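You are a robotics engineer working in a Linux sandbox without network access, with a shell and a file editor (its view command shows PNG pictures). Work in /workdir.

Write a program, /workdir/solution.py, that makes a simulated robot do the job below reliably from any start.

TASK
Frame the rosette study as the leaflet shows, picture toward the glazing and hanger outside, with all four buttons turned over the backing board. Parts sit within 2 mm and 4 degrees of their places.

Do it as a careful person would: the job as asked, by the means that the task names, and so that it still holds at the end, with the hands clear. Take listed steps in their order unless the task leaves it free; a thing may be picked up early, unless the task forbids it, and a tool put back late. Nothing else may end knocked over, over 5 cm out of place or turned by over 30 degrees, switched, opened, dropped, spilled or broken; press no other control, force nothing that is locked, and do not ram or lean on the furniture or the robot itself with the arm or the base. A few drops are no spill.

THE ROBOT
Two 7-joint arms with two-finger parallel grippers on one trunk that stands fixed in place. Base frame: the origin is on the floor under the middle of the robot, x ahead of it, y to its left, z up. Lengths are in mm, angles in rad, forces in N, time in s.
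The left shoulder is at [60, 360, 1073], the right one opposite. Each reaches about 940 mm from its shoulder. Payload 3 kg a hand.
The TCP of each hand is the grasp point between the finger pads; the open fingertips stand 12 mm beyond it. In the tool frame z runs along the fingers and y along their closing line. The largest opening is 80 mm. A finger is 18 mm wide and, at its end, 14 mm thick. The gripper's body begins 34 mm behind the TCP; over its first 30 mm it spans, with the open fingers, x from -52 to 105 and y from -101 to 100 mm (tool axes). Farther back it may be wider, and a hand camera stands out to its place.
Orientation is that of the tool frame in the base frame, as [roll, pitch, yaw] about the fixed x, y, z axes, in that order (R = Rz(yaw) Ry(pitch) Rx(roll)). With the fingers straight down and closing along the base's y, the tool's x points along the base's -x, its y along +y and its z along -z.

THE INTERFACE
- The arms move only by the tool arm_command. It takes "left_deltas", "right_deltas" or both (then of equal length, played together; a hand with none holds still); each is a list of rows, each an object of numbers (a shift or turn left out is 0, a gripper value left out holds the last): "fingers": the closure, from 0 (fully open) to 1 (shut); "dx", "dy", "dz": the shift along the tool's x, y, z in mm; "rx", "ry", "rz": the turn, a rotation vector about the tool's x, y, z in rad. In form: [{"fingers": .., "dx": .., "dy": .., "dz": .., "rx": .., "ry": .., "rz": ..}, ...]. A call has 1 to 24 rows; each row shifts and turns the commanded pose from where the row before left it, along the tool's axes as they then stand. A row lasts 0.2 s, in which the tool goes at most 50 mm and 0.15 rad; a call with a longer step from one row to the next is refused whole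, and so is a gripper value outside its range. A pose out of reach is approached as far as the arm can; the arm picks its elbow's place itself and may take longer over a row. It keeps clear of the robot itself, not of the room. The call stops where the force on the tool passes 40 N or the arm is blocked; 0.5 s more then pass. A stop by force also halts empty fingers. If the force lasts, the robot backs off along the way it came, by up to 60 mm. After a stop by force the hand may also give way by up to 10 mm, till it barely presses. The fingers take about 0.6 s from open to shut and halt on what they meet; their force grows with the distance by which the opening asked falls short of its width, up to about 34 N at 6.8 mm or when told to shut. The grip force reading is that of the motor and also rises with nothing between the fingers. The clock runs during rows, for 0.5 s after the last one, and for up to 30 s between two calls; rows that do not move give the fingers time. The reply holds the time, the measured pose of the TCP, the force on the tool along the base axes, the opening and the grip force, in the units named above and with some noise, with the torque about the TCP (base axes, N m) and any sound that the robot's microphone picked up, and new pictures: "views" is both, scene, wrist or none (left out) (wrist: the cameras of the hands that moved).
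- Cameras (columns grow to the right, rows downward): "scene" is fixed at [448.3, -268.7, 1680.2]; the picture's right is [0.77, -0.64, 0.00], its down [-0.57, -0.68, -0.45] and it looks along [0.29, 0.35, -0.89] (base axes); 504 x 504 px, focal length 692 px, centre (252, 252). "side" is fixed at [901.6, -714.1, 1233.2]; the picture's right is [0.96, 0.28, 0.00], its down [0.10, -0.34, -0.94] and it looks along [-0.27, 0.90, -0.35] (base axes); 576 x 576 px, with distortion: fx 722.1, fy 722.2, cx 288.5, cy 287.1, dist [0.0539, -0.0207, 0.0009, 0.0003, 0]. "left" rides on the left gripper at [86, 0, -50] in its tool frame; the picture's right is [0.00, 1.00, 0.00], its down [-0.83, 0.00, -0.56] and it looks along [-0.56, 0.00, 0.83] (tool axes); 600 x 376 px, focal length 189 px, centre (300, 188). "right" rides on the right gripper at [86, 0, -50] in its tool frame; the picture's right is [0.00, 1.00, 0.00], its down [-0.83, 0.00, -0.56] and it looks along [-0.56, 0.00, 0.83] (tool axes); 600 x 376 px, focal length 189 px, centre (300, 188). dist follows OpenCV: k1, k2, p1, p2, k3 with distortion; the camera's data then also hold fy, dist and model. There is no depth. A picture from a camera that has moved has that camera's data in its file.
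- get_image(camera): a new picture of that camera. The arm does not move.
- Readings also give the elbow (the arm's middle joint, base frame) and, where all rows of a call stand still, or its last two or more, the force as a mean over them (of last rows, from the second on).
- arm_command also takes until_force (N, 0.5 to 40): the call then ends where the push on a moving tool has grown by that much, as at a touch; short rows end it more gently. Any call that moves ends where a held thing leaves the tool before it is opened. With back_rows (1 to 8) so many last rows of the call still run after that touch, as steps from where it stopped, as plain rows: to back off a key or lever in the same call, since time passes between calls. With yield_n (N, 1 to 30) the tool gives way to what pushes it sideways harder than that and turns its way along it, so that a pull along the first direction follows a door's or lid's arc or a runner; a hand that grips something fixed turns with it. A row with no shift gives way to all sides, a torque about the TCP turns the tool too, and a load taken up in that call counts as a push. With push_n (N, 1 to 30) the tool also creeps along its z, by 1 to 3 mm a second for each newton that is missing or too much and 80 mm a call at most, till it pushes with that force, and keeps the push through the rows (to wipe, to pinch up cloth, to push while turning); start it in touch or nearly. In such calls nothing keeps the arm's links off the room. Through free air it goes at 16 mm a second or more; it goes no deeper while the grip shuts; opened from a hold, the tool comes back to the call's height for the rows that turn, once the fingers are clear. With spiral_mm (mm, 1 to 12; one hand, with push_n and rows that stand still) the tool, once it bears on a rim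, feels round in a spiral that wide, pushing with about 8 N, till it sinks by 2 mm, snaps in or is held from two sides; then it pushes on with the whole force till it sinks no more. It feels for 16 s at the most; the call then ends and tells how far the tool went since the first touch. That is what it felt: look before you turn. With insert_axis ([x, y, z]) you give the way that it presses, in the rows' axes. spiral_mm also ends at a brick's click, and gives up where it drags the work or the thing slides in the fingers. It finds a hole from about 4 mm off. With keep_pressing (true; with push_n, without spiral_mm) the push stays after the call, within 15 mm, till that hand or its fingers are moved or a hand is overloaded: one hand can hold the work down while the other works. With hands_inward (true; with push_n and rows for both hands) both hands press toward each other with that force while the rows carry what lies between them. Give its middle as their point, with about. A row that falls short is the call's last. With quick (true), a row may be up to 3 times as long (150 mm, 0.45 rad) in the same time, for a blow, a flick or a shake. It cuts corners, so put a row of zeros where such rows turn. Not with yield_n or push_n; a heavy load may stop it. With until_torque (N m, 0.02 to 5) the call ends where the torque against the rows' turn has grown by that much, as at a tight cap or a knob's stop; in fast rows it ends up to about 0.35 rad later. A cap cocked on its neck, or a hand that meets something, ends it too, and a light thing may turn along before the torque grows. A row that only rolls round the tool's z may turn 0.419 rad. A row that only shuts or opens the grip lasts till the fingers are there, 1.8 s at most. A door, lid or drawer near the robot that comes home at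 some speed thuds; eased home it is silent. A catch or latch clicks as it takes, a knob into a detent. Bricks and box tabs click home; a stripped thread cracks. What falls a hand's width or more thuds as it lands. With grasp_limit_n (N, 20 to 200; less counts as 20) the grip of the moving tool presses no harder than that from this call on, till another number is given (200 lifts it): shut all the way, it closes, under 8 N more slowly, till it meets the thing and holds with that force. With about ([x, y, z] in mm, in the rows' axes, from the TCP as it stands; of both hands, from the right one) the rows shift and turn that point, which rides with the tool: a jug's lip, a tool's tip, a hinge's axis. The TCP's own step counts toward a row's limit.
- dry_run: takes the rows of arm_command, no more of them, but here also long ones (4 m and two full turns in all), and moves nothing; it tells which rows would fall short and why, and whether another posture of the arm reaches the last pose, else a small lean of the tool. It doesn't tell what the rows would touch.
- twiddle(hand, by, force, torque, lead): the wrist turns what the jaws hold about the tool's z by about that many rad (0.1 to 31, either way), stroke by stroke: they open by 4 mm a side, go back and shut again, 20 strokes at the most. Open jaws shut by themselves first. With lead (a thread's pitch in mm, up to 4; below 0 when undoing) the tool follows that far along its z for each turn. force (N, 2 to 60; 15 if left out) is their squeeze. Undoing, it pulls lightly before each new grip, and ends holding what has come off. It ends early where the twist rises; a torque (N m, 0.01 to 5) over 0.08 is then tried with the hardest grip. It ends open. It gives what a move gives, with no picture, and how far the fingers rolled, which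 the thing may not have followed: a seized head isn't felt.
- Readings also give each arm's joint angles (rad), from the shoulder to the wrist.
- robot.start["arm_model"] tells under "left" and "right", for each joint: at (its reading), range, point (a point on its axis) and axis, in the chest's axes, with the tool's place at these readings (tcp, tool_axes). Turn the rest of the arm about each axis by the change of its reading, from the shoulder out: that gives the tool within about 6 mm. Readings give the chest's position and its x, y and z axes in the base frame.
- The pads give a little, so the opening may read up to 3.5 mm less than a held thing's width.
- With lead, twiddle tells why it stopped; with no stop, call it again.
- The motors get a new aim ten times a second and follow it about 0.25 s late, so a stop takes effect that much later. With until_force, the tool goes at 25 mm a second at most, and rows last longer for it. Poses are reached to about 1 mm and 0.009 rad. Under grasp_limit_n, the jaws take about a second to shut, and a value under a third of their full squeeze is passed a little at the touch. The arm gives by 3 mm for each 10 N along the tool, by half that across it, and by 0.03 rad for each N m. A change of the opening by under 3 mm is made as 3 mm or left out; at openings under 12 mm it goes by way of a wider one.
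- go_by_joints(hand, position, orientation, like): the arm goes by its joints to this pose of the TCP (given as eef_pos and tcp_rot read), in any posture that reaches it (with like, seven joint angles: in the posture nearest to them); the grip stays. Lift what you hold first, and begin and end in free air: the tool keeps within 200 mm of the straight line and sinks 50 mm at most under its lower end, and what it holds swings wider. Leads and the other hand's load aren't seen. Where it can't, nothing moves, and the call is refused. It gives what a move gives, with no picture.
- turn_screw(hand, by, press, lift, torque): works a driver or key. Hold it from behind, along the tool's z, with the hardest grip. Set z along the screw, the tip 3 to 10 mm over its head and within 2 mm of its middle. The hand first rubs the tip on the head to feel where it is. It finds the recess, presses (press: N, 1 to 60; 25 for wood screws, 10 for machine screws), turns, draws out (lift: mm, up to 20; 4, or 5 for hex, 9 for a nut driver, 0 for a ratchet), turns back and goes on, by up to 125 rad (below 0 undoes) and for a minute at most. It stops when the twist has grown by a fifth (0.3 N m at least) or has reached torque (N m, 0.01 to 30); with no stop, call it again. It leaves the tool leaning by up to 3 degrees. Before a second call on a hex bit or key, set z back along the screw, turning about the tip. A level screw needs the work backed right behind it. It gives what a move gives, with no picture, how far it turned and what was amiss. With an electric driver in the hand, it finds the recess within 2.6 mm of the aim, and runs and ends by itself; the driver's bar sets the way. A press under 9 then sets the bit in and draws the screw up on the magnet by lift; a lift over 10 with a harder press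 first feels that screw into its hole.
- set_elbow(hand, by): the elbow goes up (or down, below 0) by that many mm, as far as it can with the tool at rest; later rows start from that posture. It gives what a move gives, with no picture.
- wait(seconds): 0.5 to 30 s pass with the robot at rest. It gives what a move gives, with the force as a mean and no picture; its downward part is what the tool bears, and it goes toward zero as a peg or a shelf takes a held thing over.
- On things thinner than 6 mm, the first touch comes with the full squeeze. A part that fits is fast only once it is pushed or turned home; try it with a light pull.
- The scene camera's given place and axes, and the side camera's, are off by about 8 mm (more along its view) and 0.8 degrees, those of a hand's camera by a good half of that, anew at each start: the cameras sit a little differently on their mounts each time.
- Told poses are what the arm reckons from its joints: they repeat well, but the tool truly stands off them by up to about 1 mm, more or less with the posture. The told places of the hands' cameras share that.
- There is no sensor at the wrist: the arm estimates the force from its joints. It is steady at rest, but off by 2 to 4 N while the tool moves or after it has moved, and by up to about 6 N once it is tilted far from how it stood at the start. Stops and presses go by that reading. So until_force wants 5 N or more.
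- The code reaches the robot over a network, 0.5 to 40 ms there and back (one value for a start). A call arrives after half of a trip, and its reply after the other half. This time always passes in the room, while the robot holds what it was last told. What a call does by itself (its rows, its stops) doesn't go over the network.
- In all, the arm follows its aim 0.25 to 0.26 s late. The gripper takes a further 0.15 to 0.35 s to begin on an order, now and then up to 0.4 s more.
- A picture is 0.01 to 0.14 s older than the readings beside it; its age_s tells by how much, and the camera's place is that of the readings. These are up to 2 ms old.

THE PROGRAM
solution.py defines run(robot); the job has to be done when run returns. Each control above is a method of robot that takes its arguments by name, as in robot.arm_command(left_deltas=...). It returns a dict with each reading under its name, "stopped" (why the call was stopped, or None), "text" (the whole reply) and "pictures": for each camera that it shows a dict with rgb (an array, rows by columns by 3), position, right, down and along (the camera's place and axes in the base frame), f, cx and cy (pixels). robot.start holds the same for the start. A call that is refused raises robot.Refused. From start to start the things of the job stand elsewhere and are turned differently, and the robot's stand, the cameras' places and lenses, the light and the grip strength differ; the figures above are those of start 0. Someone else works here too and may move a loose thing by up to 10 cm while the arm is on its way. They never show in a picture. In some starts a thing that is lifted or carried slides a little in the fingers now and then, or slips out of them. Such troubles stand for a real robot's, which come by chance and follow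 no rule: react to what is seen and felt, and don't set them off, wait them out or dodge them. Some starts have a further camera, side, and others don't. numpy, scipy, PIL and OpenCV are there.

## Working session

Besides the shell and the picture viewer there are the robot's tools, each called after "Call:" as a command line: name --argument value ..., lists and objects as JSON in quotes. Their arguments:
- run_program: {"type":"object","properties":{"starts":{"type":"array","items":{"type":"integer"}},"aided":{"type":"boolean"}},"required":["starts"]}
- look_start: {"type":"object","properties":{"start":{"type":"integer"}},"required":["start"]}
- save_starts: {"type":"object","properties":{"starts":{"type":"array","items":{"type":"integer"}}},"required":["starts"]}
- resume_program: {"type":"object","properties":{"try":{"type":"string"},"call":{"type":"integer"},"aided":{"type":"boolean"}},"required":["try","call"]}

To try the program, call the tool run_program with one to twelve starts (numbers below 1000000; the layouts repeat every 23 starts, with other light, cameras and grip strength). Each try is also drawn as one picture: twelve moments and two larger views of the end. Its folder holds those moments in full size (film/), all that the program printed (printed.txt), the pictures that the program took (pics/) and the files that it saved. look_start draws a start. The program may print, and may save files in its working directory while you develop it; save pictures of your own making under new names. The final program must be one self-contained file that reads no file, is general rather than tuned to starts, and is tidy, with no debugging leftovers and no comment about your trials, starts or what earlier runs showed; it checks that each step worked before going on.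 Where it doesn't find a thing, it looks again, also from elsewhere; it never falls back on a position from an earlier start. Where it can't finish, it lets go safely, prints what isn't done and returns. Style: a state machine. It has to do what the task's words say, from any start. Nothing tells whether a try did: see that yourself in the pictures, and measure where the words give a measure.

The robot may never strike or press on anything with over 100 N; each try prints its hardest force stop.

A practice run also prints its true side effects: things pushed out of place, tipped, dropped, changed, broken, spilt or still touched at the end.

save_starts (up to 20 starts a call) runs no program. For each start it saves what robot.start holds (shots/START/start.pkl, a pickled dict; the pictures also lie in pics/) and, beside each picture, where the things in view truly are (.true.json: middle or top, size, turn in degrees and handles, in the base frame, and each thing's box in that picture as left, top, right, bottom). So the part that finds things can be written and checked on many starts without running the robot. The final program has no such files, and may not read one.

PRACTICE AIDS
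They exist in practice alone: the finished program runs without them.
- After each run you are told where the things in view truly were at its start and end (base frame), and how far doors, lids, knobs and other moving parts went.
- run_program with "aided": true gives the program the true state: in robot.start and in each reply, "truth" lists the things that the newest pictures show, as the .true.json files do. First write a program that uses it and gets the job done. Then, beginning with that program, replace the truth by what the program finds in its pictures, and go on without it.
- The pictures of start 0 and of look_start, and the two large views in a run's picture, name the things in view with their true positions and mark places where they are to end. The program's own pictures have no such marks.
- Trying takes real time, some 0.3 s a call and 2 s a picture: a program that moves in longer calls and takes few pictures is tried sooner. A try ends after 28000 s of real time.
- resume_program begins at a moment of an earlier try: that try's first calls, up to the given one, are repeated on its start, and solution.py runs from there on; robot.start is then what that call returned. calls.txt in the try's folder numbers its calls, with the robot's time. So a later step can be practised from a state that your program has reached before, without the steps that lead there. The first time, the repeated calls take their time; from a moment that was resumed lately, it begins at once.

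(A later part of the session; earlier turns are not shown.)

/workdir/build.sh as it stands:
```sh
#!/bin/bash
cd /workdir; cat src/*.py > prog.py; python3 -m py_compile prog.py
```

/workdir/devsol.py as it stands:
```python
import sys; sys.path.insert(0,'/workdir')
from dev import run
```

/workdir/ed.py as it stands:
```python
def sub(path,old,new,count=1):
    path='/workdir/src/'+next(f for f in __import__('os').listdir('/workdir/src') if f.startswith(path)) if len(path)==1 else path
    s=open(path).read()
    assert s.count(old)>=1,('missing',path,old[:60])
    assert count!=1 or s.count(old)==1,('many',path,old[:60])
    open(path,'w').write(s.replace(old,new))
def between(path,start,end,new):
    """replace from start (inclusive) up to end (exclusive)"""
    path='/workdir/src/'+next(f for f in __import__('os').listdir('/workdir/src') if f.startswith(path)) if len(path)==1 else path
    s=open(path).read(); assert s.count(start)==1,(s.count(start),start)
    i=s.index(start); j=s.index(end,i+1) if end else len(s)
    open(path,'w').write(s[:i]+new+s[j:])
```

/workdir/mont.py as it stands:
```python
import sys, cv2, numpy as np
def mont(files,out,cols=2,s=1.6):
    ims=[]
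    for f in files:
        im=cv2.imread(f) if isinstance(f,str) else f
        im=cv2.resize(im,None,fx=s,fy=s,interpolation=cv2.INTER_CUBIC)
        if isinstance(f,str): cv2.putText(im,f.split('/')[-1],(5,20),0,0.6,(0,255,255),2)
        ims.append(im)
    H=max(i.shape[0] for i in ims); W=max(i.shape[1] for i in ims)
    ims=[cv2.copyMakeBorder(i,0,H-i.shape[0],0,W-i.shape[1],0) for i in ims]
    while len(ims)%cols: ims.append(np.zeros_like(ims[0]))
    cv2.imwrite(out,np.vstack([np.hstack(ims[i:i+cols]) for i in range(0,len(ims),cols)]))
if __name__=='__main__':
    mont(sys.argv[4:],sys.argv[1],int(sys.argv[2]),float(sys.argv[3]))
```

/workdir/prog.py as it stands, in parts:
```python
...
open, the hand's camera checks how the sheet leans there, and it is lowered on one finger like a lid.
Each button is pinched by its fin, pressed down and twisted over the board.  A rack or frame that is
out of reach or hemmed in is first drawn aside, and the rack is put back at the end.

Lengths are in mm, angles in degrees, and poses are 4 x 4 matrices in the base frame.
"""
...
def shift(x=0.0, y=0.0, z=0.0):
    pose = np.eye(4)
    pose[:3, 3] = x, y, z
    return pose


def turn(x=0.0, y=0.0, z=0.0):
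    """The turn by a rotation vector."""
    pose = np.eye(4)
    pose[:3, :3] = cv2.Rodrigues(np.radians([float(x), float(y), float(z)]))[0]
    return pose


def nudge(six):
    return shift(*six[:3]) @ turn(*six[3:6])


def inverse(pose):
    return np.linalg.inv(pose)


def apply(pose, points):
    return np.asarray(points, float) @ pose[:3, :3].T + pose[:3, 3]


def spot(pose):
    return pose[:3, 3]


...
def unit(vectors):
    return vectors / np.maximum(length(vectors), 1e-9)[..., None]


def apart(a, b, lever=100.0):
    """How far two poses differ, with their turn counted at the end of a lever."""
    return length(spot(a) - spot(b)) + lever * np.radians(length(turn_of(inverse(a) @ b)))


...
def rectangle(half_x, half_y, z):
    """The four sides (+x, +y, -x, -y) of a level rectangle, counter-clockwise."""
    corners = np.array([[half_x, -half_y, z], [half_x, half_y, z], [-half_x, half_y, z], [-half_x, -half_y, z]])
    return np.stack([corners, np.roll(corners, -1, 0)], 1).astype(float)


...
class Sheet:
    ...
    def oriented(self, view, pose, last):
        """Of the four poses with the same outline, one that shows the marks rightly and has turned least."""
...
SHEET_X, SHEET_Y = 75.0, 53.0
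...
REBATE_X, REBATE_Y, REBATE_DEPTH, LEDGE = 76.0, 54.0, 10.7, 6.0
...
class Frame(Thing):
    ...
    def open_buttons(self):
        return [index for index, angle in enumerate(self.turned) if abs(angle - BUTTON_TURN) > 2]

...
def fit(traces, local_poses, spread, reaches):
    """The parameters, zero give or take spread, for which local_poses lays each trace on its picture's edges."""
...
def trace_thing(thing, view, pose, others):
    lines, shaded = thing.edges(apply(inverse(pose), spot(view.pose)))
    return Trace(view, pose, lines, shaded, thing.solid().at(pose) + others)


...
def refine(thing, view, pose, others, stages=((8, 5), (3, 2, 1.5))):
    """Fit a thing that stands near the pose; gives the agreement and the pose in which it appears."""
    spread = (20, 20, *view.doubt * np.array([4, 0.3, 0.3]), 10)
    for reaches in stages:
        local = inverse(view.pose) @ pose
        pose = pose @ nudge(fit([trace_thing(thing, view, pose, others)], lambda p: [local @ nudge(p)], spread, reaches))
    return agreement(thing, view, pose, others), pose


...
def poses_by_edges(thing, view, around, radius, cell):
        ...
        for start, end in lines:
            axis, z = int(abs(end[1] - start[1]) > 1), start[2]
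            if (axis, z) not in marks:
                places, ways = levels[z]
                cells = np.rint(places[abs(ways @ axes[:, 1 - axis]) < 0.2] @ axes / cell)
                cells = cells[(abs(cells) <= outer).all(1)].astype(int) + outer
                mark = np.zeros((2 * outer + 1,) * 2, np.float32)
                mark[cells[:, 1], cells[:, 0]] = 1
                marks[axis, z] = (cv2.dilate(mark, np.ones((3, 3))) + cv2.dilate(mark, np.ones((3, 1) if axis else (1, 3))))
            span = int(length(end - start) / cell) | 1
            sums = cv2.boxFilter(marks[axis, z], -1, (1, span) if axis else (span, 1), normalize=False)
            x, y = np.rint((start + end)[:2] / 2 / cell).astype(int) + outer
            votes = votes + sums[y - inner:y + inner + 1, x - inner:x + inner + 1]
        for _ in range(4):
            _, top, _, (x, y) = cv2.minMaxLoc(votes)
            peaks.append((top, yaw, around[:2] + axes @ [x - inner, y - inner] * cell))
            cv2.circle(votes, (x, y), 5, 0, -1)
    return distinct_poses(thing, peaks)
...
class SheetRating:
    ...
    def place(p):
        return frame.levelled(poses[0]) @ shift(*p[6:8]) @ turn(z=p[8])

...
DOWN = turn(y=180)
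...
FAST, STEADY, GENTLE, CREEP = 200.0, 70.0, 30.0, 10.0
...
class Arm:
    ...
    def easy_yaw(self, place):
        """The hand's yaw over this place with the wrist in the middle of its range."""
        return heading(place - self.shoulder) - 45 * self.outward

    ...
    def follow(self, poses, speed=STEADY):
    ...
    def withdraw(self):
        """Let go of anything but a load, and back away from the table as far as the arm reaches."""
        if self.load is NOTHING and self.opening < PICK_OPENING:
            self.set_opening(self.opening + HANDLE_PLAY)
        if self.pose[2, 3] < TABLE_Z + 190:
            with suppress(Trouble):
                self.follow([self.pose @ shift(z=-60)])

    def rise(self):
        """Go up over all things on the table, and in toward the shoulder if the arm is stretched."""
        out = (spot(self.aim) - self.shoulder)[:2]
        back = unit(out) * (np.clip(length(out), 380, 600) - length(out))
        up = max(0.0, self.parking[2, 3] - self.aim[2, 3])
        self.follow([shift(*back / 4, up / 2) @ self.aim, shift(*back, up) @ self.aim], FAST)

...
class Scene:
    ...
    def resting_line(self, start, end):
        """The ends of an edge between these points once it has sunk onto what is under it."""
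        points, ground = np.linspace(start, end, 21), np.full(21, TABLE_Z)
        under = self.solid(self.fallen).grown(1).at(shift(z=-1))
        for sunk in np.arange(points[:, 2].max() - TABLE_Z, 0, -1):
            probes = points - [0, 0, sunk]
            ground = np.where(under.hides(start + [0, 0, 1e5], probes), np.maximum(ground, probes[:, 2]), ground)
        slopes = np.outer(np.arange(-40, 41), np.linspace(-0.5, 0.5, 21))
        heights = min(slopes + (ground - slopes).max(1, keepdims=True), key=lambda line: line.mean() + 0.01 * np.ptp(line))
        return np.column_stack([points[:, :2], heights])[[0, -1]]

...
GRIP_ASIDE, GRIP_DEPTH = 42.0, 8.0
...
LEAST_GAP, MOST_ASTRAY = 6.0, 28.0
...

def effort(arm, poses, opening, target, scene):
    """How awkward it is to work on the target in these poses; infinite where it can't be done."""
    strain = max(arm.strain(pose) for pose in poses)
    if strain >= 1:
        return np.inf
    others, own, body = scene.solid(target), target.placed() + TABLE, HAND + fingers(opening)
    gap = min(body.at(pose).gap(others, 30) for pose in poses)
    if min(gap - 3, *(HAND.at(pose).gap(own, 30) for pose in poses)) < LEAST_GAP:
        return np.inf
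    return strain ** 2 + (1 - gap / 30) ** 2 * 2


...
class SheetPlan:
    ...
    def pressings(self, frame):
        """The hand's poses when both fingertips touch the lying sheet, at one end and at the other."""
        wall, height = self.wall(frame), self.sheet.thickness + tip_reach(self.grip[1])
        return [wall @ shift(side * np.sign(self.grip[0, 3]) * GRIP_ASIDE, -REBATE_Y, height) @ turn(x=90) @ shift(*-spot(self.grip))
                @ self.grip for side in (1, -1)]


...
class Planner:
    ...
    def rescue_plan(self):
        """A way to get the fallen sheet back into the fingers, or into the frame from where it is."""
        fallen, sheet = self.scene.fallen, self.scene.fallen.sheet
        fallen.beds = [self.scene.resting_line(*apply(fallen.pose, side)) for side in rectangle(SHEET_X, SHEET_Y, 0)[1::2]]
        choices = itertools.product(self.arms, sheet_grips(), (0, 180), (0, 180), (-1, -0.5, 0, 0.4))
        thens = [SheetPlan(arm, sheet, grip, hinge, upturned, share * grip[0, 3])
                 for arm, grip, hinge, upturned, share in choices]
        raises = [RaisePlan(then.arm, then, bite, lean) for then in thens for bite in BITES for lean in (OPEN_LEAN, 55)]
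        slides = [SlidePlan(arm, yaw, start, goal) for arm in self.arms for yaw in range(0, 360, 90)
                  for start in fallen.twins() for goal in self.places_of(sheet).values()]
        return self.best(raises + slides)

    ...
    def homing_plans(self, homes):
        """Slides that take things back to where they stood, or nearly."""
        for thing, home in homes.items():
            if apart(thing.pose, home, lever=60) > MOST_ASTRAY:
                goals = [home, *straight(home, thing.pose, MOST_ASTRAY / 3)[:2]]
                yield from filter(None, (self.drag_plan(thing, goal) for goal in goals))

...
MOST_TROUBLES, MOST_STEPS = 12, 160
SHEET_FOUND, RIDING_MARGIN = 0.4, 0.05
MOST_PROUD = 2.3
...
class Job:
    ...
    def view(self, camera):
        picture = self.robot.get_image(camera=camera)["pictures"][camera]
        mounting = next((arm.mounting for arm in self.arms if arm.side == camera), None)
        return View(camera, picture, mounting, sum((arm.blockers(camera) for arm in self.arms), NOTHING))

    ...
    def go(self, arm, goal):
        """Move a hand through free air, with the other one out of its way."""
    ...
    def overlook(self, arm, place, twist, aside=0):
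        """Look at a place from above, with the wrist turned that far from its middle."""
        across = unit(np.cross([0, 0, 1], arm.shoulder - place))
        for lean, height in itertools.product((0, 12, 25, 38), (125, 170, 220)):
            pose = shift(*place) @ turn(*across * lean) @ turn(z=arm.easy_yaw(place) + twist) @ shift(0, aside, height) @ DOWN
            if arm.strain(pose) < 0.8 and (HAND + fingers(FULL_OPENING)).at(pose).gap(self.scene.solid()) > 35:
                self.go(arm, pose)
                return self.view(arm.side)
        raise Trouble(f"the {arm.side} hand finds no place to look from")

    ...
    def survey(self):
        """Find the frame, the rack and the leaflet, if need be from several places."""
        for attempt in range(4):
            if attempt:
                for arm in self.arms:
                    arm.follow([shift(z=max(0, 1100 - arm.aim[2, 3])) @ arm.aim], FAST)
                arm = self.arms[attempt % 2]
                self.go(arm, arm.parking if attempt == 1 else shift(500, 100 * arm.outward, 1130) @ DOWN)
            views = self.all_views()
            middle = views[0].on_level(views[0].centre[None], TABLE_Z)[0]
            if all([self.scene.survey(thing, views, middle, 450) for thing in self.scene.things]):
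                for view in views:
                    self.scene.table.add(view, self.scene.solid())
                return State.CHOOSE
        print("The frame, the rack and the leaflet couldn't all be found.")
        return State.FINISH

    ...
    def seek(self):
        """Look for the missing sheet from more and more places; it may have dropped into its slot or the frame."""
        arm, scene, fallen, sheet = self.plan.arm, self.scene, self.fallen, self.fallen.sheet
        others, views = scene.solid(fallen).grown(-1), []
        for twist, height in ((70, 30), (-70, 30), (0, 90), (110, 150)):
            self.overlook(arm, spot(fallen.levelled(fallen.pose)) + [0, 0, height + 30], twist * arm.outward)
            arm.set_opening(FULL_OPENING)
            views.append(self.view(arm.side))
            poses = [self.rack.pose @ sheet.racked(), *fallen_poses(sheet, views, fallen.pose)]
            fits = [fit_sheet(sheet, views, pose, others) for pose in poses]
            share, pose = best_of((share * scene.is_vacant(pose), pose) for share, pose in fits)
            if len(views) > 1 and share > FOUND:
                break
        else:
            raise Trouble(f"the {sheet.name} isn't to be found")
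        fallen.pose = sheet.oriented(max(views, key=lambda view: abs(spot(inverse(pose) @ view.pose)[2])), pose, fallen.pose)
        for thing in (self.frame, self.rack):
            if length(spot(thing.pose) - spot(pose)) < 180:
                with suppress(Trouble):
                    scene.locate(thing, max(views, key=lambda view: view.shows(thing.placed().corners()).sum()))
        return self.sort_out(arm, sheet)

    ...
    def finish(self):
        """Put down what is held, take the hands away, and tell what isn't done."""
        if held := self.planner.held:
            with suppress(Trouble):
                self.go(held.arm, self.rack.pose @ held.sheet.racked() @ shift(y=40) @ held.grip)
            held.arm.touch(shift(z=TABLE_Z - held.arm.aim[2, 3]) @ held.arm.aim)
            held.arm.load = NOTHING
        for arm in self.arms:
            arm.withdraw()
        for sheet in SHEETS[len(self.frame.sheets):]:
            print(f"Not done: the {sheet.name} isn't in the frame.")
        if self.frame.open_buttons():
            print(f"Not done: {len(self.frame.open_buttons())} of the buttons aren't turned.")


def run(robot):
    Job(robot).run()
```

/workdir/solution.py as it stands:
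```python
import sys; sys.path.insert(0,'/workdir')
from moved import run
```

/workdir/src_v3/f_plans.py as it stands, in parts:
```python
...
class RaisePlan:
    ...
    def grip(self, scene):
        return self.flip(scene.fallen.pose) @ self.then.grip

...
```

```bash
cd /workdir && cat > e1.py <<'E'
from ed import *
sub('a','''Each button is pinched by its fin, pressed down and twisted over the board.  A rack or frame that is
out of reach or hemmed in is first drawn aside, and the rack is put back at the end.
''','''Each button is pinched by its fin, pressed down and twisted over the board.  A rack or frame that is
out of reach or hemmed in is first drawn aside, and put back at the end.  A sheet that slips from the
fingers is looked for, and taken up again or slid into the frame where it lies so that this can be done.
''')
sub('c','''        local = inverse(view.pose) @ pose
        pose = pose @ nudge(fit([trace_thing(thing, view, pose, others)], lambda p: [local @ nudge(p)], spread, reaches))
''','''        local, trace = inverse(view.pose) @ pose, trace_thing(thing, view, pose, others)
        pose = pose @ nudge(fit([trace], lambda p: [local @ nudge(p)], spread, reaches))
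''')
sub('c','''                marks[axis, z] = (cv2.dilate(mark, np.ones((3, 3))) + cv2.dilate(mark, np.ones((3, 1) if axis else (1, 3))))
''','''                marks[axis, z] = sum(cv2.dilate(mark, np.ones(size)) for size in ((3, 3), (3, 1) if axis else (1, 3)))
''')
sub('e','''        heights = min(slopes + (ground - slopes).max(1, keepdims=True), key=lambda line: line.mean() + 0.01 * np.ptp(line))
''','''        touching = slopes + (ground - slopes).max(1, keepdims=True)
        heights = min(touching, key=lambda line: line.mean() + 0.01 * np.ptp(line))
''')
sub('f','''        return [wall @ shift(side * np.sign(self.grip[0, 3]) * GRIP_ASIDE, -REBATE_Y, height) @ turn(x=90) @ shift(*-spot(self.grip))
                @ self.grip for side in (1, -1)]
''','''        hand = turn(x=90) @ shift(*-spot(self.grip)) @ self.grip
        return [wall @ shift(side * self.grip[0, 3], -REBATE_Y, height) @ hand for side in (1, -1)]
''')
sub('f','''        fallen.beds = [self.scene.resting_line(*apply(fallen.pose, side)) for side in rectangle(SHEET_X, SHEET_Y, 0)[1::2]]
''','''        long_edges = apply(fallen.pose, rectangle(SHEET_X, SHEET_Y, 0)[1::2])
        fallen.beds = [self.scene.resting_line(*edge) for edge in long_edges]
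''')
sub('g','''        across = unit(np.cross([0, 0, 1], arm.shoulder - place))
        for lean, height in itertools.product((0, 12, 25, 38), (125, 170, 220)):
            pose = shift(*place) @ turn(*across * lean) @ turn(z=arm.easy_yaw(place) + twist) @ shift(0, aside, height) @ DOWN
''','''        across, yaw = unit(np.cross([0, 0, 1], arm.shoulder - place)), arm.easy_yaw(place) + twist
        for lean, height in itertools.product((0, 12, 25, 38), (125, 170, 220)):
            pose = shift(*place) @ turn(*across * lean) @ turn(z=yaw) @ shift(0, aside, height) @ DOWN
''')
sub('g','''        fallen.pose = sheet.oriented(max(views, key=lambda view: abs(spot(inverse(pose) @ view.pose)[2])), pose, fallen.pose)
''','''        squarest = max(views, key=lambda view: abs(spot(inverse(pose) @ view.pose)[2]))
        fallen.pose = sheet.oriented(squarest, pose, fallen.pose)
''')
sub('g','SHEET_FOUND, RIDING_MARGIN = 0.4, 0.05','SHEET_FOUND, RIDING_MARGIN = 0.4, 0.07')
sub('g','''                    arm.follow([shift(z=max(0, 1100 - arm.aim[2, 3])) @ arm.aim], FAST)
''','''                    arm.rise()
''')
sub('g','''            with suppress(Trouble):
                self.go(held.arm''','''            with suppress(Trouble, self.robot.Refused):
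                self.go(held.arm''')
sub('g','''            print(f"Not done: {len(self.frame.open_buttons())} of the buttons aren't turned.")
''','''            print(f"Not done: {len(self.frame.open_buttons())} of the buttons aren't turned.")
        for thing, home in self.homes.items():
            if is_astray(thing, home):
                print(f"Not done: the {thing.name} isn't back in its place.")
''')
sub('f','''            if apart(thing.pose, home, lever=60) > MOST_ASTRAY:
''','''            if is_astray(thing, home):
''')
sub('f','''def effort(arm''','''def is_astray(thing, home):
    return apart(thing.pose, home, lever=60) > MOST_ASTRAY


def effort(arm''')
E
python3 e1.py && ./build.sh && awk 'length>120{print FILENAME":"FNR": "$0}' src/*.py; grep -n "grip\[0, 3\]\|np.eye(4), way" src/*.py; cp devsol.py solution.py; timeout 500 python3 t4.py 0 5 11 2>&1 | tail -30
```

```text
src/f_plans.py:120:        return [wall @ shift(side * self.grip[0, 3], -REBATE_Y, height) @ hand for side in (1, -1)]
src/f_plans.py:264:        return {way: SheetPlan(self.working, sheet, np.eye(4), way).lying(frame) for way in ways}
src/f_plans.py:272:        thens = [SheetPlan(arm, sheet, grip, hinge, upturned, share * grip[0, 3])
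0 3 2 19 l-g-15h0(1.1) DRAG  rack r [-58. -16.] h[-40. -73.] t15(0.1) r-g-15h0(1.1) l-g-15h0(0.9) l-g-15h0(1.2) lB1(0.0) lB2(0.1) lB3(0.8) DRAG frame l [-16. -58.] h[ 0. 53.] t0(0.4) lB0(0.0) BACK  rack r [58. 16.] h[-40. -73.] t15(0.1) BACK frame l [16. 58.] h[ 0. 53.] t0(0.4) 6s
5 3 5 16 r+g0h0(0.1) r+g0h0(0.1) r+g0h0(0.1) r+g0h0(0.1) rB3(0.1) rB0(0.2) rB1(0.5) DRAG frame r [-19.  -5.] h[75.  0.] t0(0.5) rB2(0.5) LEFT picture frame 20 1s
11 2 2 5 r+g0h0(0.2) r+g0h0(0.1) r+g0h0(0.1) r+g0h0(0.1) rB3(0.1) rB1(0.1) rB0(0.2) DRAG frame r [-40.   0.] h[75.  0.] t0(0.4) rB2(0.6) BACK frame r [40.  0.] h[-75.   0.] t0(0.1) 1s
```

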